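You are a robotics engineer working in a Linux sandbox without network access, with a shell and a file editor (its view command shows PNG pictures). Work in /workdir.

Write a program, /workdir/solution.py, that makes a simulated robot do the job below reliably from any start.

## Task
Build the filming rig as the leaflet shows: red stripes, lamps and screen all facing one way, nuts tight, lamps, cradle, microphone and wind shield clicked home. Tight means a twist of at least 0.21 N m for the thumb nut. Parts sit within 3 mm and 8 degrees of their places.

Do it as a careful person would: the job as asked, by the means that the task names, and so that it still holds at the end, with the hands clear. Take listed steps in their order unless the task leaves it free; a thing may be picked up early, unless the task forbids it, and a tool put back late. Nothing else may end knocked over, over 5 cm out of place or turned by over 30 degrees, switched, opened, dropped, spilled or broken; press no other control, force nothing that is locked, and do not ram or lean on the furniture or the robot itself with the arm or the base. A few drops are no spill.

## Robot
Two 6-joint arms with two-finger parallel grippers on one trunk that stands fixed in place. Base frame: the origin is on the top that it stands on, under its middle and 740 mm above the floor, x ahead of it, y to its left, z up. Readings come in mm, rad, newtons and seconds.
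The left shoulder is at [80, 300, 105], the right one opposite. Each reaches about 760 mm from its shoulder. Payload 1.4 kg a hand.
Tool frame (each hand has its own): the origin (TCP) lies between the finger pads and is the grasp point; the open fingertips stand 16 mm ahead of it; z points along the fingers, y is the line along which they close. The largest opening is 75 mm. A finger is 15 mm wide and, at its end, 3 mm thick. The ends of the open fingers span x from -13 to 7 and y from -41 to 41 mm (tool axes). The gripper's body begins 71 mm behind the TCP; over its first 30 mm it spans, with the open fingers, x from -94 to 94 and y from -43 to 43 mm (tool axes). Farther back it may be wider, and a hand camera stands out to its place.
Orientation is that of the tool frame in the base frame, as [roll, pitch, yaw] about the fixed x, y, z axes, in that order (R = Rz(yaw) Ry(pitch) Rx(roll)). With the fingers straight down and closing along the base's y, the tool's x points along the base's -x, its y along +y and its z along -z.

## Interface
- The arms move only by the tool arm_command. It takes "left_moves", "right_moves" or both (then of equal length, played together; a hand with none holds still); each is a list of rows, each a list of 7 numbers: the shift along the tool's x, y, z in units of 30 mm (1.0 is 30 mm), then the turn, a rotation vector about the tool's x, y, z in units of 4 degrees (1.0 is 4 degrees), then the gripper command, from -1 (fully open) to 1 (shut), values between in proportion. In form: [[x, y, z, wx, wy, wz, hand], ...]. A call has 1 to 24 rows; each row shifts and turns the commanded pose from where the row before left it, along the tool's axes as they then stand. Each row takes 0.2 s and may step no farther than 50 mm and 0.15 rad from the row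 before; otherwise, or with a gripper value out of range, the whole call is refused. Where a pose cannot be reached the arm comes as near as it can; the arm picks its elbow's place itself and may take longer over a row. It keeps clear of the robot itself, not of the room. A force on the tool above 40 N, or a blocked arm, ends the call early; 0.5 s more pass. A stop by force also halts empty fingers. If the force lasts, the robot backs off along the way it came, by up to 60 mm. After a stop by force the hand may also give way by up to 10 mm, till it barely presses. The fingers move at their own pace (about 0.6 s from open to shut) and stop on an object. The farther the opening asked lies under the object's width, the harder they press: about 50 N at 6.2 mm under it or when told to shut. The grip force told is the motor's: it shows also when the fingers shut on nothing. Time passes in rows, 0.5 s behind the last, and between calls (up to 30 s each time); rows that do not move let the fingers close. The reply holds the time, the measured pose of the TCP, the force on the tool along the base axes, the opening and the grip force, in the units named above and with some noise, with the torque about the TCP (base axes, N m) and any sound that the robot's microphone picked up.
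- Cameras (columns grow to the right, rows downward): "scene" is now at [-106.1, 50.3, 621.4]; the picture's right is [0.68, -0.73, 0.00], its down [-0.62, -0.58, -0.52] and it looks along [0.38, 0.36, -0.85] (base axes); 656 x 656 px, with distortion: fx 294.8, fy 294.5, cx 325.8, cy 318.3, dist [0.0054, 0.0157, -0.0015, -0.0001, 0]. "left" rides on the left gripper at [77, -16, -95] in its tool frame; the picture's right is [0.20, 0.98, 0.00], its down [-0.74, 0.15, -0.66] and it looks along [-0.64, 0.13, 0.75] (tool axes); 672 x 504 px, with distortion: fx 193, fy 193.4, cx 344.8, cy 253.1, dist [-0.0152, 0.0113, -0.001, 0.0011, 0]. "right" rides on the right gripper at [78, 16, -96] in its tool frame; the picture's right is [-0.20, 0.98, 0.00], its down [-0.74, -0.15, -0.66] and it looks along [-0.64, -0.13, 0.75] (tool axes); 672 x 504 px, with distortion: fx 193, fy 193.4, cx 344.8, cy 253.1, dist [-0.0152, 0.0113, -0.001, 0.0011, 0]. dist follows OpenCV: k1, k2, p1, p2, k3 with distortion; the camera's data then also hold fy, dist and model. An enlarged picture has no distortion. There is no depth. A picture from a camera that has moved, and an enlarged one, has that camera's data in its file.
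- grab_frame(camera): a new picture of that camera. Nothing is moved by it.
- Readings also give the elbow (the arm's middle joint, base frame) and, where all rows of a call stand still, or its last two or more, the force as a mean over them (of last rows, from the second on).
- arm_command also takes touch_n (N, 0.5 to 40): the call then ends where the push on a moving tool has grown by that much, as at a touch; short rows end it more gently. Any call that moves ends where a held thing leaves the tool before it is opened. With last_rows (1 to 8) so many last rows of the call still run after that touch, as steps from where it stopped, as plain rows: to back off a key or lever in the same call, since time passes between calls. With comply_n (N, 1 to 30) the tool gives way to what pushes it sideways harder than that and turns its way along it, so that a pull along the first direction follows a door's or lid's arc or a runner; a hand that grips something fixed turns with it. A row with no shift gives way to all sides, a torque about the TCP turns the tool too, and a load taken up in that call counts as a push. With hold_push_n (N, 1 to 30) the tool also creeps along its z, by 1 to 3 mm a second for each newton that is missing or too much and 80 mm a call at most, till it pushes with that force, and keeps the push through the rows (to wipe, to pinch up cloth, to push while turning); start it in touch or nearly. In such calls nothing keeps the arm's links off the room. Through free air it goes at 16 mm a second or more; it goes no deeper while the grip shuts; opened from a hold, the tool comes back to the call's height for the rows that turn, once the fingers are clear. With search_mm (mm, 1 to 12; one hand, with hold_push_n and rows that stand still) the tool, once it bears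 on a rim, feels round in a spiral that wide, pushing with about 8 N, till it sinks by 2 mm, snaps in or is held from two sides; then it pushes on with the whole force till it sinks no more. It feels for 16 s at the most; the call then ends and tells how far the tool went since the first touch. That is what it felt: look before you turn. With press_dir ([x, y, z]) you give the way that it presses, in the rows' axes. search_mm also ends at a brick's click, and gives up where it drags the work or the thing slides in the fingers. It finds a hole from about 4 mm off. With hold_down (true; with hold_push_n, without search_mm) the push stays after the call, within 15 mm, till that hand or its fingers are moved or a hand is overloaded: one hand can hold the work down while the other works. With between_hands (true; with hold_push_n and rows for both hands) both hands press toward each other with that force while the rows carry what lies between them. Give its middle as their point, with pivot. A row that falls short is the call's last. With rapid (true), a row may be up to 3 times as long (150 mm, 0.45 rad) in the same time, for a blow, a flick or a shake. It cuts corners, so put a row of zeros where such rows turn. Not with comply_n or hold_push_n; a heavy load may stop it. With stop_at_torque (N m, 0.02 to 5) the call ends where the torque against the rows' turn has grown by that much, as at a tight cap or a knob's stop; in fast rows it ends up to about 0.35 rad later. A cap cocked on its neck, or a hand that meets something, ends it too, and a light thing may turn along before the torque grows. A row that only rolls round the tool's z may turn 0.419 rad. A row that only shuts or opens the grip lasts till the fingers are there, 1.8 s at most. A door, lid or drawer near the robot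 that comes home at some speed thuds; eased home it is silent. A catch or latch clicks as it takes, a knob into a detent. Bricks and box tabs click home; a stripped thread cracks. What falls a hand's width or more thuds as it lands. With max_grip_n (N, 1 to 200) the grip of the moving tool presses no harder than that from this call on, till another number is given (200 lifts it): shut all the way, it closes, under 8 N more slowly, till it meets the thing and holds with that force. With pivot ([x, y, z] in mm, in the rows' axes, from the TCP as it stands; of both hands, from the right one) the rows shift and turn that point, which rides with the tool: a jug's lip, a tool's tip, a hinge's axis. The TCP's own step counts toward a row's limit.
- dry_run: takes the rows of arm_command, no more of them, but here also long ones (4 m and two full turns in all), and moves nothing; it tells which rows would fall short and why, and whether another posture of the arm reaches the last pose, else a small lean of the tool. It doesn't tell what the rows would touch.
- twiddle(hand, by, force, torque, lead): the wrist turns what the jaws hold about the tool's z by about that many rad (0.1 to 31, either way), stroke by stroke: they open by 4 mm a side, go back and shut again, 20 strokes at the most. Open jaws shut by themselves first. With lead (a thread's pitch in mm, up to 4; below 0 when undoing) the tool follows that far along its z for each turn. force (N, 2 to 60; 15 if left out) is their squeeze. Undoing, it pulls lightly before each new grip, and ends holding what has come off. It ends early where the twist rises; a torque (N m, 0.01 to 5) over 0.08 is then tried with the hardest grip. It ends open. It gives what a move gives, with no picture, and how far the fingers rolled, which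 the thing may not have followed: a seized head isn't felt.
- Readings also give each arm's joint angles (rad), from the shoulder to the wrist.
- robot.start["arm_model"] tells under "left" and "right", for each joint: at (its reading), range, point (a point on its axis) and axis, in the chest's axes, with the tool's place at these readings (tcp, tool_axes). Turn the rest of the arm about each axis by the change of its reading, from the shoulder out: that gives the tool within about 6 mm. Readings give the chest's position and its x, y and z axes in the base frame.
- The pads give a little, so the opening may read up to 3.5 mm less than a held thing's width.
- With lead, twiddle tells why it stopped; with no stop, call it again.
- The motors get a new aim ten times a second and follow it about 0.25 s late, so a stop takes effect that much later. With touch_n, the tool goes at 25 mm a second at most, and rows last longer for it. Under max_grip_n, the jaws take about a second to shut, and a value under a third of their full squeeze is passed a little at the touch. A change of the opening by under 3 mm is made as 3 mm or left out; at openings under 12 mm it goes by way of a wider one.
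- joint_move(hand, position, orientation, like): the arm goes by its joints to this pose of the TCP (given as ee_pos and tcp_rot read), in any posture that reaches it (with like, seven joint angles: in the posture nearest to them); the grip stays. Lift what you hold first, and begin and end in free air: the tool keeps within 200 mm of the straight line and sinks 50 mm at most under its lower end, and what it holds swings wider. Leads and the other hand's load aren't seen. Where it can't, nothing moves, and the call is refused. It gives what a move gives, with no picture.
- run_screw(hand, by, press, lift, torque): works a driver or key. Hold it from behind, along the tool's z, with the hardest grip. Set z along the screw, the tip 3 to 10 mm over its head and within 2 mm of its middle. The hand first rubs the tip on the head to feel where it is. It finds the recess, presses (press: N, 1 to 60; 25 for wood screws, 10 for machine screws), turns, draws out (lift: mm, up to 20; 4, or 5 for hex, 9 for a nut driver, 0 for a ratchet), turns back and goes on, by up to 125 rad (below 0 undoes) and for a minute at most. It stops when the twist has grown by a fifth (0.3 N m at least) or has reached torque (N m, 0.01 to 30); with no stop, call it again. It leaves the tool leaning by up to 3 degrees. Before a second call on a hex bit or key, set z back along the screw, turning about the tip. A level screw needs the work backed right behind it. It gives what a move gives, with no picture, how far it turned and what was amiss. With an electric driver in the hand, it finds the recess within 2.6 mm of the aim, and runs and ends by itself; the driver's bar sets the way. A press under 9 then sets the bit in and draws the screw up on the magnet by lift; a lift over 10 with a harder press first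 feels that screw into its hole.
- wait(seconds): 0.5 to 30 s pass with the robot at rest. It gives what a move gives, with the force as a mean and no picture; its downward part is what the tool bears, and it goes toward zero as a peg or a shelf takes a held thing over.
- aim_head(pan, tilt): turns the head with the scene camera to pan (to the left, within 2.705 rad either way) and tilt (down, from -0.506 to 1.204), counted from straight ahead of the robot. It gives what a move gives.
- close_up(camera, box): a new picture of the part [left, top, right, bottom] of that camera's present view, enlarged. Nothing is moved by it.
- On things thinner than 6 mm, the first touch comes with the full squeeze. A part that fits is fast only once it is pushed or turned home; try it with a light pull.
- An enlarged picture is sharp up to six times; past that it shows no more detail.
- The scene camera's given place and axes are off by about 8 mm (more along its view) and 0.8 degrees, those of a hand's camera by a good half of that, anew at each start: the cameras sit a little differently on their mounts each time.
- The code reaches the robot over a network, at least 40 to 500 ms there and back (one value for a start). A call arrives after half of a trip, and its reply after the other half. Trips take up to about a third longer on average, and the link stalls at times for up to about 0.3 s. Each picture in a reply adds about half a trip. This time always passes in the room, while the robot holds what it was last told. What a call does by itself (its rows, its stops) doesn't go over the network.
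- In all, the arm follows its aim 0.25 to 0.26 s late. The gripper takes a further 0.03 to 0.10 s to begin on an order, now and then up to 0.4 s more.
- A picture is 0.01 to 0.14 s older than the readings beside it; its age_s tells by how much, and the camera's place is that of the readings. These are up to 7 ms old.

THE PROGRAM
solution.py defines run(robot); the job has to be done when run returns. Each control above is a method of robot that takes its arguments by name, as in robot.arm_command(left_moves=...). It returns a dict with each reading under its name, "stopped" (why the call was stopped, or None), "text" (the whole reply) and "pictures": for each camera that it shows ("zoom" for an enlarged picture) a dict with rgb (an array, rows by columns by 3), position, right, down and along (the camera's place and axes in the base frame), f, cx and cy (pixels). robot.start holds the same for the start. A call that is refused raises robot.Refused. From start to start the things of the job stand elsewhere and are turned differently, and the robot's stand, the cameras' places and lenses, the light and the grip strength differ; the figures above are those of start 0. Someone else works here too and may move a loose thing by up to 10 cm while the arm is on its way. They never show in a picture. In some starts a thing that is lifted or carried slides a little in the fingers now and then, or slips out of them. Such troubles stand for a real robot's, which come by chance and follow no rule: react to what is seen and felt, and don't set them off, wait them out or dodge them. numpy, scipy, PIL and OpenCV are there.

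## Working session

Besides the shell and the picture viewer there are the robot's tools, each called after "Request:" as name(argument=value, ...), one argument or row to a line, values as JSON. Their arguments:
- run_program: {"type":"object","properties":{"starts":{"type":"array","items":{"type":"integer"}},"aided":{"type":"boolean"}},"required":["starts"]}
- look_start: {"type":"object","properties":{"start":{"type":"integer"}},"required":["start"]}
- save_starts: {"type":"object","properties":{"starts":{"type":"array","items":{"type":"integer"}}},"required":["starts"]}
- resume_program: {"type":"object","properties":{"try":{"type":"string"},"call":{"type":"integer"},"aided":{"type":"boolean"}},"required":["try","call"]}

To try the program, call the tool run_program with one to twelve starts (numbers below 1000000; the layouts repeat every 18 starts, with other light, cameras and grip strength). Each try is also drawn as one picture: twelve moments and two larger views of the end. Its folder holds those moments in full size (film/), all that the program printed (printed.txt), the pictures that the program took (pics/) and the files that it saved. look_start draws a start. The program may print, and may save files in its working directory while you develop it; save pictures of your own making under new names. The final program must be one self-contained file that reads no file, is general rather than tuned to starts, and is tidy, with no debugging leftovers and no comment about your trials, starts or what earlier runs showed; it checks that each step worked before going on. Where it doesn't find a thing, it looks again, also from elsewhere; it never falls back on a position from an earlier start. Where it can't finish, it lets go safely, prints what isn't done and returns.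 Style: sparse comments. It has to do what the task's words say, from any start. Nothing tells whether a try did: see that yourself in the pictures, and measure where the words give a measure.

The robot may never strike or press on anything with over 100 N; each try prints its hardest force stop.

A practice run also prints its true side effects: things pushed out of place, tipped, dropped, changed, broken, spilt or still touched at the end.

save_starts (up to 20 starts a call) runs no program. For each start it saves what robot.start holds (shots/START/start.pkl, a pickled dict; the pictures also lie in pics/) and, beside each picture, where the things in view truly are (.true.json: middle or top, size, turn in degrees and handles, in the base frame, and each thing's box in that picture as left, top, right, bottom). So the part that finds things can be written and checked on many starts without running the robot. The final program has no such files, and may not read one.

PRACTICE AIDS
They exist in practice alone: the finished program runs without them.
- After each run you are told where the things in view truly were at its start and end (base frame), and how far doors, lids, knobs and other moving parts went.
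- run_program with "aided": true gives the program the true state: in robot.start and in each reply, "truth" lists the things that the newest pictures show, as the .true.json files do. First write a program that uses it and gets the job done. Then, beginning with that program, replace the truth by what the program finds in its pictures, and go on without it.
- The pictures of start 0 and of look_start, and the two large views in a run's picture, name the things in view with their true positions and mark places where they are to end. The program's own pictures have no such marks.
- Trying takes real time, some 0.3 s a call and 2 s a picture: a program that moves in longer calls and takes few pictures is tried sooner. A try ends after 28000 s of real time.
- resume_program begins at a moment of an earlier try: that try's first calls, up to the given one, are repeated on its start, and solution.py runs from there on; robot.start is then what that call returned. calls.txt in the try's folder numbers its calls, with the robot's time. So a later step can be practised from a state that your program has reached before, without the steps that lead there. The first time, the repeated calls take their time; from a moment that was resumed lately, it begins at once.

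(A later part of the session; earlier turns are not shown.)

```bash
cd /workdir; cat src/70_task.py
```

```text
PITCH = 1.25
PUSHES = (8, 13, 19, 25, 30, 34)


class Seat:
    """Where a part is to end, on the thing that takes it."""

    def __init__(self, body, parent, place):
        self.body, self.parent, self.place, self.part = body, parent, place, PARTS[body.kind]
        self.turn, self.clicked, self.stuck = 0, False, False
        body.homes.append((parent, self.local))

    @property
    def local(self):
        return frame(self.place, yaw=self.turn)

    @property
    def pose(self):
        return self.parent.pose @ self.local

    def offset(self):
        """How far the part is off to the side where it enters, and how high it is."""
        T = inv(self.pose) @ self.body.pose
        return np.r_[apply(T, EZ * max(0, self.part.entry - T[2, 3]))[:2], T[2, 3]]

    def entered(self):
        T = inv(self.pose) @ self.body.pose
        faces_right = len(self.part.turns) > 1 or abs(yaw_of(T)) < 8
        return norm(T[:2, 3]) < 3.5 and lean_of(T) < 8 and faces_right and -4 < T[2, 3] < max(4, self.part.entry - 2)

    def goal(self, arm, height, aside=(0, 0)):
        """The tool's pose that holds the part at a height over the seat."""
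        pose = self.pose @ frame((*aside, height)) @ inv(self.body.local)
        mouth = apply(self.pose, (*aside, max(height, self.part.entry)))
        return arm.leaned(pose, mouth, self.pose[:3, 1] if self.body.kind in ("bar", "phone") else None)


class Builder(Scene):
    def steps(self):
        base, bar, lamps = self.base, self.bar, self.lamps
        yield Seat(self.remote, base, (*BRACKET, 13.5))
        yield Seat(self.microphone, base, (*SOCKET, 14))
        yield Seat(self.shield, self.microphone, (0, 0, 57))
        yield from (Seat(tube, base, (*post, 12)) for tube, post in zip(self.tubes, POSTS))
        yield Seat(bar, base, (-40, 0, 92))
        yield from (Seat(nut, base, (*post, 106)) for nut, post in zip(self.nuts, POSTS))
        yield Seat(self.cradle, bar, (0, 0, 2))
        yield from (Seat(lamp, bar, (0, y, 2)) for lamp, y in zip(lamps, (135, -135)))
        yield from (Seat(battery, lamp, (-16.5, 0, 34)) for battery, lamp in zip(self.batteries, lamps))
        yield from (Seat(filter_, lamp, (12.4, 0, 26)) for filter_, lamp in zip(self.filters, lamps))
        yield Seat(self.phone, self.cradle, (0, 0, 40))

    def install(self, seat, tries=8):
        body = seat.body
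        for attempt in range(tries):
            try:
                if attempt:
                    self.recover(body)
                self.locate(seat.parent.root)
                self.locate(body.root)
                if not self.holder(body) and (seat.stuck or not seat.entered()):
                    self.pick(seat)
                if self.holder(body):
                    self.set_in(self.ready_hand(seat), seat)
                else:
                    self.look_at(self.left, body)
                return self.screw_down(self.left, seat) if body.kind == "nut" else self.finish(seat)
            except Trouble as trouble:
                print(f"Trouble with the {body.kind}: {trouble}.")
        raise Trouble(f"the {body.kind} cannot be set in")

    def recover(self, body):
        """Gets the hands, and the part if it is still held, clear of all else."""
        if (holder := self.holder(body)) and not holder.holds:
            self.lose(body)
        holder = self.holder(body)
        for arm in self.arms:
            if arm is not holder:
                if arm.width or arm.squeeze > 1.5:
                    arm.grip(arm.gap + 12)
                if arm.clearance(arm.pose) < 12:
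                    with suppress(Trouble):
                        if holder:
                            arm.draw_back(60)
                        else:
                            arm.rise(40)
        if holder:
            self.lift(holder, body)

    def park(self):
        for body in self.world.bodies:
            if body.kind in PARTS and self.holder(body):
                with suppress(Trouble):
                    self.recover(body)
                    if arm := self.holder(body):
                        self.put_down(arm, body)
        for arm in (self.right, self.left):
            if norm(between(arm.pose, arm.home)[:3]) > 40:
                with suppress(Trouble):
                    arm.travel(arm.home)

    def approach(self, arm, goal, height):
        """Goes to goal(height) and looks; the right hand, whose errors are less known, first looks from higher up."""
        self.make_way(arm)
        if arm is self.right:
            with suppress(Trouble):
                arm.travel(goal(height + 45))
                self.look(arm)
        arm.travel(goal(height))
        self.look(arm)

    # Picking up

    def plan_pick(self, seat):
        if grasp := choose_grasp(self.left, seat.body, seat.pose):
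            return self.left, grasp
        self.calibrate_right()
        if grasp := choose_grasp(self.right, seat.body, seat.pose):
            return self.right, grasp
        return Relay(self.arms, seat.body, seat.pose, 6).from_table()

    def pick(self, seat):
        """Looks from above the planned grasp, planning anew while the part is not where it was thought."""
        body, unseen = seat.body, 0

        def above(margin):
            pose = body.pose @ grasp.pose
            pose = shifted(pose, (body.corners[:, 2].max() - pose[2, 3] + 18 + margin) * EZ)
            return arm.leaned(pose, pose[:3, 3])

        def as_planned():
            change = between(planned, body.pose)
            return not body.root.misses and norm(change[:3]) < 12 and (len(seat.part.turns) > 1 or norm(change[3:]) < 12 * DEG)

        for _ in range(5):
            self.locate(body.root)
            (arm, grasp), planned = self.plan_pick(seat), body.pose
            arm.aim_fingers(grasp.width + 16)
            self.approach(arm, above, 12)
            if as_planned():
                arm.move(above(3))
                arm.learn()
                self.close_look(arm, body)
                if not self.sees(arm, body):
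                    unseen += 1
                    if unseen % 2 == 0 and not body.root.misses:
                        self.lose(body)
                elif as_planned():
                    self.seize(arm, body, grasp, EZ)
                    self.lift(arm, body)
                    return self.look(arm)
        raise Trouble("it is not seen clearly")

    def seize(self, arm, body, grasp, back):
        """Stops short of the grasp for a last look, and shuts the fingers on the part."""
        arm.move(shifted(body.pose @ grasp.pose, 4 * back))
        arm.learn()
        self.close_look(arm, body)
        if not self.sees(arm, body):
            raise Trouble("it is not between the fingers")
        arm.settle(body.pose @ grasp.pose, within=1, tries=2)
        if np.ptp(body.corners[:, 2]) < 10 and not self.holder(body):
            arm.move(body.pose @ grasp.pose, push=3)
        soft = PARTS[body.kind].soft
        arm.grip(0, grasp.width, 7 if soft else 200)
        if not arm.holds or not -3.5 - 9 * soft < arm.gap - grasp.width < 3.5:
            raise Trouble("the fingers missed it")
        self.take_hold(arm, body, grasp)

    def take_hold(self, arm, body, grasp):
        """The pads centre the part between them and set it square."""
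        world = self.world
        arm.grasp, body.astray, body.misses = grasp, None, 0
        world.attach(body, arm.tool)
        world.loosen(body, (0.3, 3, 0.3), (4, 0.7, 4), arm.pose)
        R = arm.pose[:3, :3]
        miss = between(body.pose @ grasp.pose, arm.pose)
        rows = world.relative(body, arm.tool, arm.pose[:3, 3])
        ways = np.array([np.r_[R[:, 1], 0, 0, 0], np.r_[0, 0, 0, R[:, 0]], np.r_[0, 0, 0, R[:, 2]]])
        world.measure(ways @ rows, ways @ miss, (0.2, 0.4 * DEG, 0.4 * DEG))

    def lift(self, arm, body):
        """Lifts a part clear, and again if its weight has sagged the arm."""
        room = Obstacles(self.world.things())
        for _ in range(2):
            points = cloud([body], frame())
            if rise := next((rise for rise in range(0, 130, 5) if room.gap(points + rise * EZ) > 10), 130):
                arm.rise(rise + 5)
                arm.learn(25)

    def let_go(self, arm, body):
        arm.grip(arm.grasp.width + 10)
        if arm.grasp.final:
            arm.rise(body.corners[:, 2].max() - arm.pose[2, 3] + 26)
        else:
            arm.draw_back(stand_off(body, arm.grasp) + 10)

    def put_down(self, arm, body):
        """Sets a part down on a free spot, as flat as the hand can lay it."""
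        spot = self.free_spot(arm, body)
        rests = [frame(yaw=yaw) @ rest for rest in resting_poses(body) for yaw in ANY_TURN]
        grasps = [Grasp(rest @ inv(body.local), arm.grasp.width, apply(rest, body.shape.middle)[2] / 2) for rest in rests]
        cost, k = Holds(arm, body, grasps, spot, 20).best(range(len(grasps)))
        if cost == np.inf:
            raise Trouble("there is no way to put it down")
        goal = spot @ grasps[k].pose
        self.make_way(arm)
        arm.travel(shifted(goal, 25 * EZ))
        arm.settle(shifted(goal, 6 * EZ), tries=1)
        arm.move(shifted(goal, -EZ), step=3)
        self.world.put(body, None, spot @ rests[k], (3, 3, 0), 3)
        body.astray = body.pose
        self.let_go(arm, body)

    # Changing hands

    def ready_hand(self, seat):
        """Passes a part from hand to hand till one holds it so that it can be set in."""
        body = seat.body
        for _ in range(3):
            arm, seat.turn = self.holder(body), 0
            arm.grasp = held = replace(arm.grasp, pose=inv(body.local), cost=0)
            ways = list(product(seat.part.turns, sorted({grasp.drop for grasp in seat.part.grasps})))
            grasps = [replace(held, drop=drop, cost=drop / 8).turned(turn) for turn, drop in ways]
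            cost, k = Holds(arm, body, grasps, seat.pose, seat.part.entry, 2.5 * held.final).best(range(len(grasps)))
            if cost < np.inf:
                seat.turn, held.drop = ways[k]
                return arm
            self.calibrate_right()
            if not (plan := Relay(self.arms, body, seat.pose, 3.5).from_hand(arm, held)):
                break
            self.hand_over(arm, body, *plan)
        self.put_down(self.holder(body), body)
        raise Trouble("it has to be picked up anew")

    def hand_over(self, giver, body, grasp, pose):
        taker, back = self.other(giver), stand_off(body, grasp)
        self.make_way(giver)
        giver.travel(pose @ inv(body.local))
        self.look(giver)
        taker.aim_fingers(grasp.width + 16)
        taker.travel(body.pose @ grasp.pose @ frame(-(back + FAR) * EZ), wary=True)
        self.look(taker)
        for away in (back + 25, back):
            if not self.sees(taker, body, 12):
                raise Trouble("the other hand does not see it")
            taker.settle(body.pose @ grasp.pose @ frame(-away * EZ), tries=1)
            self.close_look(taker, body)
        self.seize(taker, body, grasp, -taker.pose[:3, 2])
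        giver.grip(giver.grasp.width + 12)
        giver.draw_back(stand_off(body, giver.grasp) + 10)
        taker.learn(25)
        self.make_way(taker)
        self.look(taker)

    # Setting in

    def set_in(self, arm, seat):
        body, part, planned = seat.body, seat.part, seat.pose
        arm.heard, seat.stuck = "", False
        self.approach(arm, partial(seat.goal, arm), part.entry + part.rim + 16)
        if seat.parent.root.misses or norm(between(planned, seat.pose)[:3]) > 15:
            raise Trouble("its seat is not where it was")
        for attempt in range(4):
            self.line_up(arm, seat)
            if self.lower(arm, seat, 2.5 + attempt / 2):
                break
        else:
            raise Trouble("it does not go in")
        with suppress(Trouble):
            for force in () if arm.grasp.drop else PUSHES[1:] if part.clicks and not part.soft else (4,):
                if "snap" not in arm.heard:
                    arm.move(seat.goal(arm, max(0, seat.offset()[2] - 2)), push=force, at=seat.pose[:3, 3])
            arm.move(seat.goal(arm, seat.offset()[2]))
        seat.clicked = "snap" in arm.heard
        self.world.put(body, seat.parent, seat.local @ frame(7.4 * EZ * (body.kind == "nut")), (0.3, 0.3, 0.5), 0.7)
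        self.let_go(arm, body)
        self.look(arm)

    def line_up(self, arm, seat):
        top = seat.part.entry + seat.part.rim
        for height in (top + 7, top + 4):
            arm.move(seat.goal(arm, height), step=6)
            arm.learn()
            self.close_look(arm, seat.body, height - seat.part.entry + 5)
            if seat.body is self.phone:     # the hand's camera sees it only end on
                self.look_with_head(seat.body)
        if seat.parent.root.share < 0.45:
            seat.parent.root.misses += 1
            raise Trouble("its seat is not seen")
        for _ in range(4):
            arm.move(seat.goal(arm, top + 2))
            arm.learn()
            if norm(seat.offset()[:2]) < 0.7:
                break

    def lower(self, arm, seat, reach):
        """Lowers a part step by step, feeling round in a spiral wherever it is held up."""
        end = arm.grasp.drop + 2 * seat.part.clicks
        while (height := seat.offset()[2]) > end + 3:
            goal = max(end - 2, height - 11)
            arm.move(seat.goal(arm, goal), step=2.5)
            if (height := seat.offset()[2]) > max(goal + 4, end + 3):
                turn = np.arange(1, 25) * np.pi / 4 + 2 * reach
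                spiral = np.r_[np.linspace(0.5, reach, 21), 2, 1, 0] * [np.cos(turn), np.sin(turn)]
                arm.follow([seat.goal(arm, height - 4, aside) for aside in spiral.T])
                arm.move(seat.goal(arm, max(end - 2, height - 7)), step=2.5)
                if seat.offset()[2] < min(end + 5, seat.part.entry - 1.3):
                    break
                if seat.offset()[2] > max(height - 2.5, end + 3):
                    return False
        return True

    def finish(self, seat):
        """Sees that a part is home, and presses on it if it is not."""
        body = seat.body
        for presses_left in (2, 1, 0):
            if seat.clicked or (height := self.height_of(seat)) < 3 and not seat.part.clicks:
                break
            if presses_left:
                self.press_on(seat, PUSHES if seat.part.clicks else (3, 7))
            elif height > 4:
                seat.stuck = True
                raise Trouble("it sticks")
            elif seat.part.clicks:
                print(f"The {body.kind} looks to be home, but no click was heard.")
        self.world.put(body, seat.parent, seat.local, 0.3, 0.7)

    def height_of(self, seat):
        body = seat.body
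        self.world.loosen(body, (0.8, 0.8, 6), (1.5, 1.5, 0))
        self.close_look(self.looker, body, -8)
        if not (self.sees(self.looker, body, 5, 10) and seat.entered()):
            self.lose(body)
            raise Trouble("it is not in its place")
        return seat.offset()[2]

    def press_on(self, seat, forces):
        """Presses on top of a part with the shut fingers, harder each time, till it clicks."""
        body = seat.body
        corners = body.shape.corners
        top = corners[corners[:, 2] > body.top - 0.1]
        top = np.r_[(top.min(0) + top.max(0))[:2] / 2, body.top]
        poses = [Grasp(tool_pose(top, heading, tilt) @ frame(-16 * EZ), 0, tilt / 5 + 2 * abs(np.sin(heading * DEG)))
                 for heading in ANY_TURN for tilt in range(0, 45, 5)]
        for arm in (self.looker, self.other(self.looker)):
            cost, k = Holds(arm, body, poses, body.pose, 10).best(range(len(poses)))
            if cost < np.inf:
                break
        else:
            return
        self.make_way(arm)
        arm.travel(shifted(body.pose @ poses[k].pose, 14 * EZ))
        self.close_look(arm, body)
        arm.grip(2)
        pose, arm.heard = body.pose @ poses[k].pose, ""
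        arm.settle(shifted(pose, 8 * EZ), within=1.5)
        with suppress(Trouble):
            arm.move(pose, step=3)
            for force in forces:
                if "snap" not in arm.heard:
                    arm.move(pose, push=force, at=apply(pose, 16 * EZ))
        seat.clicked = "snap" in arm.heard
        arm.move(shifted(pose, 15 * EZ))
        arm.aim_fingers(50)
        arm.rise(10)
        self.look(arm)

    # The nuts; headings count from the line between the arm's foot and the post

    def over_nut(self, arm, seat, heading, height):
        at = seat.pose[:3, 3] + (height + 19) * EZ
        return arm.leaned(tool_pose(at, arm.bearing(at) + heading, 0), at - 10 * EZ)

    def swing(self, arm, seat, heading, height, **options):
        """Turns the hand about the post, ending at a height of the nut over its seat."""
        now = arm.tool_at(arm.target)
        start = wrap(np.arctan2(-now[0, 1], now[1, 1]) / DEG - arm.bearing(seat.pose[:3, 3])), now[2, 3] - seat.pose[2, 3] - 19
        path = np.linspace(start, (heading, height), int(abs(heading - start[0]) / 7.5) + 2)[1:]
        arm.follow([self.over_nut(arm, seat, *step) for step in path], **options)

    @contextmanager
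    def gripping(self, arm, seat, heading):
        """Turns the open hand back, sees how high the nut is, and holds it there meanwhile."""
        nut, base = seat.body, seat.parent
        self.swing(arm, seat, heading, seat.offset()[2])
        arm.sync()
        self.close_look(arm, nut, 8)
        height = np.clip(seat.offset()[2], 0, 9)
        if norm(between(arm.pose, self.over_nut(arm, seat, heading, height))[:3]) > 2.5:
            arm.move(self.over_nut(arm, seat, heading, height))
        arm.grip(0, 29)
        if abs(arm.gap - 29) > 2.5:
            raise Trouble("the fingers missed it")
        self.world.attach(nut, arm.tool)
        try:
            yield height
        finally:
            local = frame(seat.place + np.clip(seat.offset()[2], 0, 9) * EZ, yaw=yaw_of(inv(base.pose) @ nut.pose))
            self.world.put(nut, base, local, (0.2, 0.2, 1), (0.3, 0.3, 8))
            arm.grip(42)

    def screw_down(self, arm, seat):
        """Turns a nut down its post, stroke by stroke, till it is tight."""
        self.make_way(arm)
        arm.aim_fingers(42)
        arm.travel(self.over_nut(arm, seat, 75, 34))
        self.look(arm)
        height = self.height_of(seat)
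        arm.move(self.over_nut(arm, seat, 75, height), step=6)
        for _ in range(30):
            resists = True
            with self.gripping(arm, seat, 75) as height, suppress(Trouble):
                self.swing(arm, seat, -75, height - PITCH * 150 / 360 - 0.5, stop_at_torque=0.3)
                resists = arm.twist(-EZ, seat.pose[:3, 3]) > 0.4
            if resists and self.tighten(arm, seat):
                return arm.rise(35)
        raise Trouble("it does not come tight")

    def tighten(self, arm, seat):
        """Turns on in small steps till the twist is ample, or stays high while the pads slip."""
        twists = []
        with self.gripping(arm, seat, 45) as height:
            for heading in range(40, -45, -5):
                self.swing(arm, seat, heading, height)
                twists.append(arm.twist(-EZ, seat.pose[:3, 3]))
                if tight := twists[-1] > 0.7 or sum(twist > 0.47 for twist in twists) > 4:
                    break
            arm.move(arm.pose)
        if tight and height > 2.5:
            raise Trouble("it jams above the bar")
        return tight


def run(robot):
    builder = Builder(robot)
    to_do = list(builder.steps())
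    try:
        builder.survey()
        while to_do:
            builder.install(to_do[0])
            to_do.pop(0)
    except Trouble as trouble:
        print(f"Stopped: {trouble}. Not in place: {', '.join(seat.body.kind for seat in to_do)}.")
    builder.park()
```

```bash
cd /workdir; cat src/10_math.py src/20_shape.py src/25_models.py
```

```text
"""Builds the filming rig, mostly with the left arm.

The arm's readings are only roughly true, so every part is found by fitting its edges to the hand
camera's pictures, and a held part is steered by where it is seen relative to its seat.
Lengths are in mm. In a part's frame x is its front, z is up and the origin is at its underside.
"""
from contextlib import contextmanager, suppress
from dataclasses import dataclass, replace
from functools import cache, partial
from itertools import pairwise, product

import cv2
import numpy as np
from scipy.linalg import block_diag
from scipy.spatial import ConvexHull
from scipy.spatial.transform import Rotation

EX, EY, EZ = np.eye(3)
DEG = np.pi / 180
norm = np.linalg.norm


def unit(v):
    v = np.asarray(v, float)
    return v / np.maximum(norm(v, axis=-1, keepdims=True), 1e-9)


def rot(w):
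    return cv2.Rodrigues(np.asarray(w, float))[0]


def rotvec(R):
    return Rotation.from_matrix(R).as_rotvec()


def frame(p=(0, 0, 0), R=None, yaw=0.0):
    T = np.eye(4)
    T[:3, :3] = rot(EZ * yaw * DEG) if R is None else R
    T[:3, 3] = p
    return T


def inv(T):
    return frame(-T[:3, :3].T @ T[:3, 3], T[:3, :3].T)


def apply(T, points):
    return np.asarray(points, float) @ T[:3, :3].T + T[:3, 3]


def shifted(T, d):
    return frame(T[:3, 3] + d, T[:3, :3])


def twisted(T, twist, about):
    """T shifted by twist[:3] and turned by twist[3:] about a point, in base axes."""
    R = rot(twist[3:])
    return frame(about + R @ (T[:3, 3] - about) + twist[:3], R @ T[:3, :3])


def between(A, B):
    """The twist about A's origin that takes A to B."""
    return np.r_[B[:3, 3] - A[:3, 3], rotvec(B[:3, :3] @ A[:3, :3].T)]


def carrier(T):
    """Takes a twist in T's own frame to one about the base frame's origin."""
    R = T[:3, :3]
    return np.block([[R, np.cross(np.eye(3), T[:3, 3]) @ R], [np.zeros((3, 3)), R]])


def yaw_of(T):
    return np.arctan2(T[1, 0], T[0, 0]) / DEG


def lean_of(T):
    return np.arccos(np.clip(T[2, 2], -1, 1)) / DEG


def wrap(angle, period=360.0):
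    return (angle + period / 2) % period - period / 2
PAINTS = ("any", "dark", "grey", "light", "red", "wood", "blue", "orange", "brass", "yellow", "pale yellow", "mint", "glass")


def polygon(r, z, sides):
    a = (np.arange(sides) + 0.5) * 2 * np.pi / sides
    return np.c_[r * np.cos(a), r * np.sin(a), np.full(sides, z)]


class Shape:
    """Edges to look for, and convex solids that hide what is behind them."""

    def __init__(self, step=1.5, pitch=6.0):
        self.step, self.pitch = step, pitch
        self.rows, self.solids, self.barrels, self.domes = [], [], [], []
        self.corners, self.skin = np.zeros((0, 3)), np.zeros((0, 3))

    def edge(self, points, along, inward, face, other_face, paint):
        """inward points from the edge into the face; other_face is the neighbouring face's normal."""
        n = len(points)
        parts = [np.broadcast_to(np.asarray(v, float), (n, 3)) for v in (points, along, inward, face, other_face)]
        self.rows.append(np.c_[np.hstack(parts), np.full(n, PAINTS.index(paint)), np.full(n, len(self.rows))])

    def line(self, a, b, inward, face, other_face, paint):
        a, b = np.asarray(a, float), np.asarray(b, float)
        n = int(np.clip(norm(b - a) / self.step, 2, 90))
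        points = a + np.outer((np.arange(n) + 1) / (n + 1), b - a)
        self.edge(points, unit(b - a), inward, face, other_face, paint)

    def solid(self, corners):
        corners = np.asarray(corners, float)
        hull = ConvexHull(corners)
        self.solids.append((np.unique(hull.equations.round(5), axis=0), corners))
        self.corners = np.vstack([self.corners, corners])
        self.middle = (self.corners.min(0) + self.corners.max(0)) / 2
        points = []
        for a, b, c in corners[hull.simplices]:
            n = int(2 * max(norm(b - a), norm(c - a), norm(c - b)) / self.pitch) + 1
            i, j = np.triu_indices(n + 1)
            points.append(a + np.outer(i, b - a) / n + np.outer(n - j, c - a) / n)
        points = np.vstack(points)
        spaced = np.unique(np.floor(points / self.pitch), axis=0, return_index=True)[1]
        self.skin = np.vstack([self.skin, corners, points[spaced]])
        return self

    def box(self, x, y, z, paint=None, skip=()):
        """skip names faces ("x-") or edges ("x-z+") that show no edge."""
        span = np.array([x, y, z], float)
        self.solid([(a, b, c) for a in x for b in y for c in z])
        for i, j, k in ((0, 1, 2), (0, 2, 1), (1, 2, 0)) if paint else ():
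            for si, sj in ((0, 0), (0, 1), (1, 0), (1, 1)):
                names = "xyz"[i] + "-+"[si], "xyz"[j] + "-+"[sj]
                if not {names[0], names[1], names[0] + names[1]} & set(skip):
                    ends = np.zeros((2, 3))
                    ends[:, i], ends[:, j], ends[:, k] = span[i, si], span[j, sj], span[k]
                    ni, nj = np.eye(3)[i] * (2 * si - 1), np.eye(3)[j] * (2 * sj - 1)
                    self.line(ends[0], ends[1], -nj, ni, nj, paint)
        return self

    def patch(self, x, y, z, paint, face=EZ):
        """A flat rectangle; the coordinate along its face's normal is a single number."""
        span = np.array([np.broadcast_to(v, 2) for v in (x, y, z)], float)
        i, j = np.flatnonzero(span[:, 0] != span[:, 1])
        for u, v in ((i, j), (j, i)):
            for side in (0, 1):
                ends = span.T.copy()
                ends[:, u] = span[u, side]
                self.line(ends[0], ends[1], np.eye(3)[u] * (1 - 2 * side), face, face, paint)
        return self

    def circle(self, r, centre, paint, face=EZ, rim=False):
        n = int(max(16, 2 * np.pi * r / self.step * 1.5)) // 4
        for quarter in range(4):
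            a = (quarter + np.arange(n) / n) * np.pi / 2
            out = np.outer(np.cos(a), np.roll(face, 1)) + np.outer(np.sin(a), np.roll(face, 2))
            self.edge(centre + r * out, np.cross(face, out), -out, face, out if rim else face, paint)
        return self

    def rim(self, r, z, paint, sides, face=EZ):
        """The edges round one end of a prism."""
        ring = polygon(r, z, sides)
        for a, b in zip(ring, np.roll(ring, -1, 0)):
            out = unit((a + b) * (1, 1, 0))
            self.line(a, b, -out, face, out, paint)
        return self

    def cylinder(self, r, z, paint=None, at=(0, 0), rims=(0, 1)):
        a = np.arange(12) * np.pi / 6
        self.solid([(at[0] + r * c, at[1] + r * s, h) for c, s in zip(np.cos(a), np.sin(a)) for h in z])
        if paint:
            self.barrels.append((r, z, at, PAINTS.index(paint)))
            for end in rims:
                self.circle(r, (*at, z[end]), paint, EZ * (2 * end - 1), rim=True)
        return self

    def dome(self, profile, paint, sides=48, squash=np.eye(3)):
        """A convex round body, given by (radius, height) pairs; only its outline is looked for."""
        self.domes.append((np.vstack([polygon(r, z, sides) for r, z in profile]) @ squash, PAINTS.index(paint)))
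        return self.solid(np.vstack([polygon(r, z, 12) for r, z in profile]) @ squash)

    def outline(self, points, eye):
        middle = points.mean(0)
        p = (points - eye) @ np.linalg.svd([middle - eye])[2].T
        ring = points[ConvexHull(p[:, 1:] / np.abs(p[:, :1])).vertices]
        sides = np.roll(ring, -1, 0) - ring
        ends = np.cumsum(norm(sides, axis=1))
        run = np.arange(0, ends[-1], self.step)
        i = np.searchsorted(ends, run)
        along = unit(sides[i])
        at = ring[i] + sides[i] - along * (ends[i] - run)[:, None]
        out = unit(np.cross(along, at - eye))
        out *= np.sign(((at - middle) * out).sum(1))[:, None]
        return at, along, out, np.floor(6 * run / ends[-1])

    def samples(self, eye):
        """Edge points that face the eye: point, tangent, way into the paint, outward normal, paint, edge."""
        t = np.vstack([np.zeros((0, 17)), *self.rows])
        ray = unit(eye - t[:, :3])
        first, second = (t[:, 9:12] * ray).sum(1), (t[:, 12:15] * ray).sum(1)
        flat = (t[:, 9:12] == t[:, 12:15]).all(1)
        inward = np.where(((second > first) & ~flat)[:, None], -t[:, 9:12], t[:, 6:9])
        sliver = (np.minimum(first, second) > 0) & (np.minimum(first, second) < 0.1)
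        shown = (np.maximum(first, second) > np.where(t[:, 15] == PAINTS.index("glass"), 0.4, 0.12)) & ~sliver
        out = [np.c_[t[:, :6], inward, unit(t[:, 9:12] + t[:, 12:15]), t[:, 15:]][shown]]
        for k, (r, z, at, paint) in enumerate(self.barrels):
            d = eye[:2] - at
            if norm(d) > 1.2 * r:
                n = int(max(3, (z[1] - z[0]) / self.step))
                for side in (0, 1):
                    a = np.arctan2(d[1], d[0]) + (2 * side - 1) * np.arccos(r / norm(d))
                    o = np.array([np.cos(a), np.sin(a), 0])
                    rows = np.tile(np.r_[np.r_[at, 0] + r * o, EZ, -o, o, paint, len(self.rows) + 2 * k + side], (n, 1))
                    rows[:, 2] = np.linspace(z[0], z[1], n + 2)[1:-1]
                    out.append(rows)
        for points, paint in self.domes:
            at, along, normal, sector = self.outline(points, eye)
            out.append(np.c_[at, along, -normal, normal, np.full(len(at), paint), 900 + sector])
        return np.vstack(out)

    def hides(self, points, eye, margin):
        """Which points lie behind this shape's solids, grown by the margin; all in its own frame."""
        hidden = np.zeros(len(points), bool)
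        for planes, _ in self.solids:
            a = points @ planes[:, :3].T + planes[:, 3] - margin
            b = planes[:, :3] @ eye + planes[:, 3] - margin
            maybe = np.flatnonzero(~((a > 0) & (b > 0)).any(1) & ~hidden)
            a = a[maybe]
            cut = a / np.where(np.abs(a - b) < 1e-9, 1e-9, a - b)
            hidden[maybe] = np.where(a > 0, cut, 0).max(1) < np.where(b > 0, cut, 1).min(1)
        return hidden

    def distance(self, points, most=30.0):
        """The least distance of some points from this shape's solids; below zero inside."""
        for planes, corners in self.solids:
            near = ((points > corners.min(0) - most) & (points < corners.max(0) + most)).all(1)
            if near.any():
                beyond = np.maximum(points[near] - corners.max(0), corners.min(0) - points[near]).clip(0)
                gap = (points[near] @ planes[:, :3].T + planes[:, 3]).max(1)
                most = min(most, np.where(gap > 0, np.maximum(gap, norm(beyond, axis=1)), gap).min())
        return most


POSTS = [(-40, -75), (-40, 75)]
SOCKET, BRACKET = (30, -50), (30, 45)


def both(half, middle=0.0):
    return middle - half, middle + half


def side(sign, a, b, middle=0.0):
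    return sorted((middle + sign * a, middle + sign * b))


def base_shape():
    s = Shape().box(both(69.8), both(129.7), (0, 11.6), "grey").patch((58.7, 67.2), both(125.2), 12.6, "red")
    s.cylinder(11.9, (12, 25.7), at=SOCKET).circle(11.9, (*SOCKET, 25.7), "any").circle(6.3, (*SOCKET, 25.7), "any")
    for post, k in zip(POSTS, (-1, 1)):
        s.cylinder(3.9, (12, 121), "any", post, rims=())
        s.box(both(19.5, BRACKET[0]), side(k, 27.2, 29.6, BRACKET[1]), (12, 17.2), "any", skip=("z-",))
        for j in (-1, 1):
            s.box(side(j, 17.1, 19.5, BRACKET[0]), side(k, 13.2, 27.2, BRACKET[1]), (12, 17.2), "any", skip=("z-",))
    return s


def tray_shape(slots, holes=()):
    s = Shape(pitch=20).box(both(85), both(95), (0, 19.8), "wood")
    for x, y, half_x, half_y in slots:
        s.patch(both(half_x, x), both(half_y, y), 20, "any")
    for x, y, r in holes:
        s.circle(r, (x, y, 20), "any")
    return s


def bar_shape():
    s = Shape().box(both(17.7), both(159.8), (0, 14), "any").patch((12.9, 17.5), both(155.2), 14, "red")
    for y in (-135, 0, 135):
        s.patch(both(6.4), both(6.4, y), 14, "any")
    return s.circle(4.4, (0, -75, 14), "any").circle(4.4, (0, 75, 14), "any")


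def lamp_shape():
    s = Shape().box(both(5.9), both(5.9), (0, 12), "any", skip=("z+",)).box(both(9), both(9), (12, 22))
    s.box((-9.8, 9.8), both(26.8), (22.2, 71.8), "dark", skip=("x+y-", "x+y+", "x+z-"))
    s.box((-25.9, -9.8), both(21.3), (22.2, 61.9), "dark", skip=("x+",)).patch((-23.1, -9.8), both(18.5), 61.9, "dark")
    s.box((9.8, 17.8), both(26.8), (22.2, 25), "dark", skip=("x-", "z+"))
    for k in (-1, 1):
        s.box((9.8, 17.8), side(k, 23.7, 26.8), (22.2, 71.8), "dark", skip=("x-",))
        s.box((14.9, 17.8), side(k, 20.5, 23.7), (25, 71.8), "dark", skip=("y" + "-+"[k > 0],))
    return s


def cradle_shape():
    s = Shape().box(both(5.9), both(5.9), (0, 12), "any", skip=("z+",)).box(both(9.8), both(9.8), (12, 35.5), "dark")
    s.box(both(5.3), both(74.9), (36.5, 40)).box((5.3, 8.6), both(74.9), (36.5, 47), "dark")
    s.box((-8.6, -5.3), both(74.9), (36.5, 52), "dark").box((-8.6, -5.3), both(29.9), (52, 74), "dark", skip=("z-",))
    for k in (-1, 1):
        s.box(both(8.6), side(k, 74.9, 77.8), (36.5, 57.9), "dark")
    return s


def battery_shape():
    s = Shape().box(both(5.8), both(17.8), (0, 53.9), "blue")
    for k in (-1, 1):
        s.patch(k * 5.9, both(17.8), (43, 49), "any", k * EX).patch(both(5.8), k * 17.9, (43, 49), "any", k * EY)
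    return s


def shield_shape(way=EY, width=33.6):
    """The foam, squashed along a way to a width."""
    profile = [(16.8, 0.2)] + [(8.9 + 8 * np.cos(a), 31.7 + 8 * np.sin(a)) for a in np.linspace(0, np.pi / 2, 7)]
    squash = np.eye(3) - max(0, 1 - width / 33.6) * np.outer(way, way)
    return Shape().dome(profile, "pale yellow", squash=squash).circle(9, (0, 0, 0.2), "any", -EZ)


def nut_shape():
    s = Shape(1.0).cylinder(8, (0, 5)).dome([(14.5, 5), (15, 5.5), (15, 14.5), (14.5, 15)], "brass", 12)
    s.rim(14.55, 15, "brass", 12).circle(4.5, (0, 0, 15), "any")
    return s.rim(14.55, 5, "brass", 12, -EZ).circle(8, (0, 0, 0), "brass", -EZ).circle(4.5, (0, 0, 0), "any", -EZ)


def phone_shape():
    s = Shape().box(both(4.2), both(73.3), (0, 70.6), "mint").patch(4.2, both(71), (1.8, 68.8), "glass", EX)
    return s.circle(5.7, (-4.2, 57.7, 57.2), "dark", -EX).circle(5.7, (-4.2, 42.3, 57.2), "dark", -EX)


def finger_shape(k, mirror):
    """The finger on side k, in the tool's axes, with its pad in the plane y = 0."""
    s = Shape(pitch=4.0)
    middle = [(x, k * y, -10) for x in (-27, 6.5) for y in (0, 6)]
    s.solid(middle + [(x, k * y, z) for x, z in ((-8, 15), (0, 16), (6.5, 13)) for y in (0, 3)])
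    s.solid(middle + [(x, k * y, z) for x in (-68, 6.5) for y in (0, 23) for z in (-52, -71)])
    for a, b, inward in np.multiply(FINGER_EDGES[k * mirror], (1, mirror, 1)):
        toward = unit((80, -17 * mirror, -94) - a)
        s.line(a, b, inward, toward, toward, "dark")
    return s


FINGER_EDGES = {
    -1: [((6.24, -2.42, 11.56), (6.21, -5.68, -6.8), (-0.5, 1.1, -0.7)),
         ((6.63, -5.41, -10.84), (5.23, -24.37, -53.93), (-0.5, 1.1, -0.7)),
         ((4.82, -24.94, -55.19), (5.56, -24.44, -61.73), (-0.5, 1.1, -0.7)),
         ((6.07, -24.03, -62.92), (5.78, -6.03, -62.74), (0.7, -0.2, 0.7)),
         ((-3.81, 0.94, 12.25), (-68.63, -2.99, -52.41), (-0.2, -1, 0)),
         ((5.56, -5.12, -62.35), (-27.12, -5.14, -62.27), (0.2, 1, 0))],
    1: [((6.82, 1.33, 11.16), (6.88, 5.85, -13.41), (-0.9, -0.8, -0.7)),
        ((7.19, 6.49, -16.2), (7.13, 20.81, -49.71), (-0.9, -0.8, -0.7)),
        ((5.85, 22.39, -51.07), (6.03, 22.24, -68.43), (-0.9, -0.8, -0.7)),
        ((-7.63, -0.36, 13.77), (-53.76, 2.03, -39.75), (0.2, 1, 0)),
        ((3.94, -0.06, 14.89), (-5.44, 0.28, 15.58), (-0.5, 1.1, -0.7)),
        ((5.28, 21.89, -68.73), (5.81, -3.49, -69.04), (0.7, -0.2, 0.7))]}

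SHAPES = {
    "base": base_shape(),
    "bar": bar_shape(),
    "lamp": lamp_shape(),
    "cradle": cradle_shape(),
    "battery": battery_shape(),
    "lamp tray": tray_shape([(x, y, *half) for x, *half in ((-50, 7.1, 7.1), (10, 7.1, 19.2), (60, 3, 24.2)) for y in (-48, 48)]),
    "phone tray": tray_shape([(-60, 0, 5.5, 74.7), (-5, 0, 7.1, 7.1)], [(55, -62, 7.2), (55, 0, 12.2), (55, 62, 12.2)]),
    "filter": Shape().box(both(1.7), both(22.8), (0, 61.9), "orange"),
    "phone": phone_shape(),
    "tube": Shape().cylinder(10.85, (0, 80), "dark").circle(4.4, (0, 0, 80), "dark").circle(4.4, (0, 0, 0), "dark", -EZ),
    "microphone": Shape().cylinder(5.9, (0, 12), "any", rims=(0,)).cylinder(10.8, (12, 58), "any")
                         .cylinder(8.9, (58, 79.6), "grey", rims=(1,)),
    "shield": shield_shape(),
    "nut": nut_shape(),
    "remote": Shape().box(both(14.6), both(24.6), (0, 17.9), "light")
                     .circle(5.3, (0, -11, 18), "grey").circle(5.3, (0, 11, 18), "grey"),
    **{f"{hand} finger {k}": finger_shape(k, mirror) for hand, mirror in (("left", 1), ("right", -1)) for k in (-1, 1)},
    "tool": Shape(pitch=9).box((-94, 7), both(46), (-104, -71)).cylinder(34, (-190, -104), at=(-44, 0)),
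    **dict.fromkeys(("camera", "head"), Shape(pitch=5).box(both(14), both(14), (-22, 4))),
}
```

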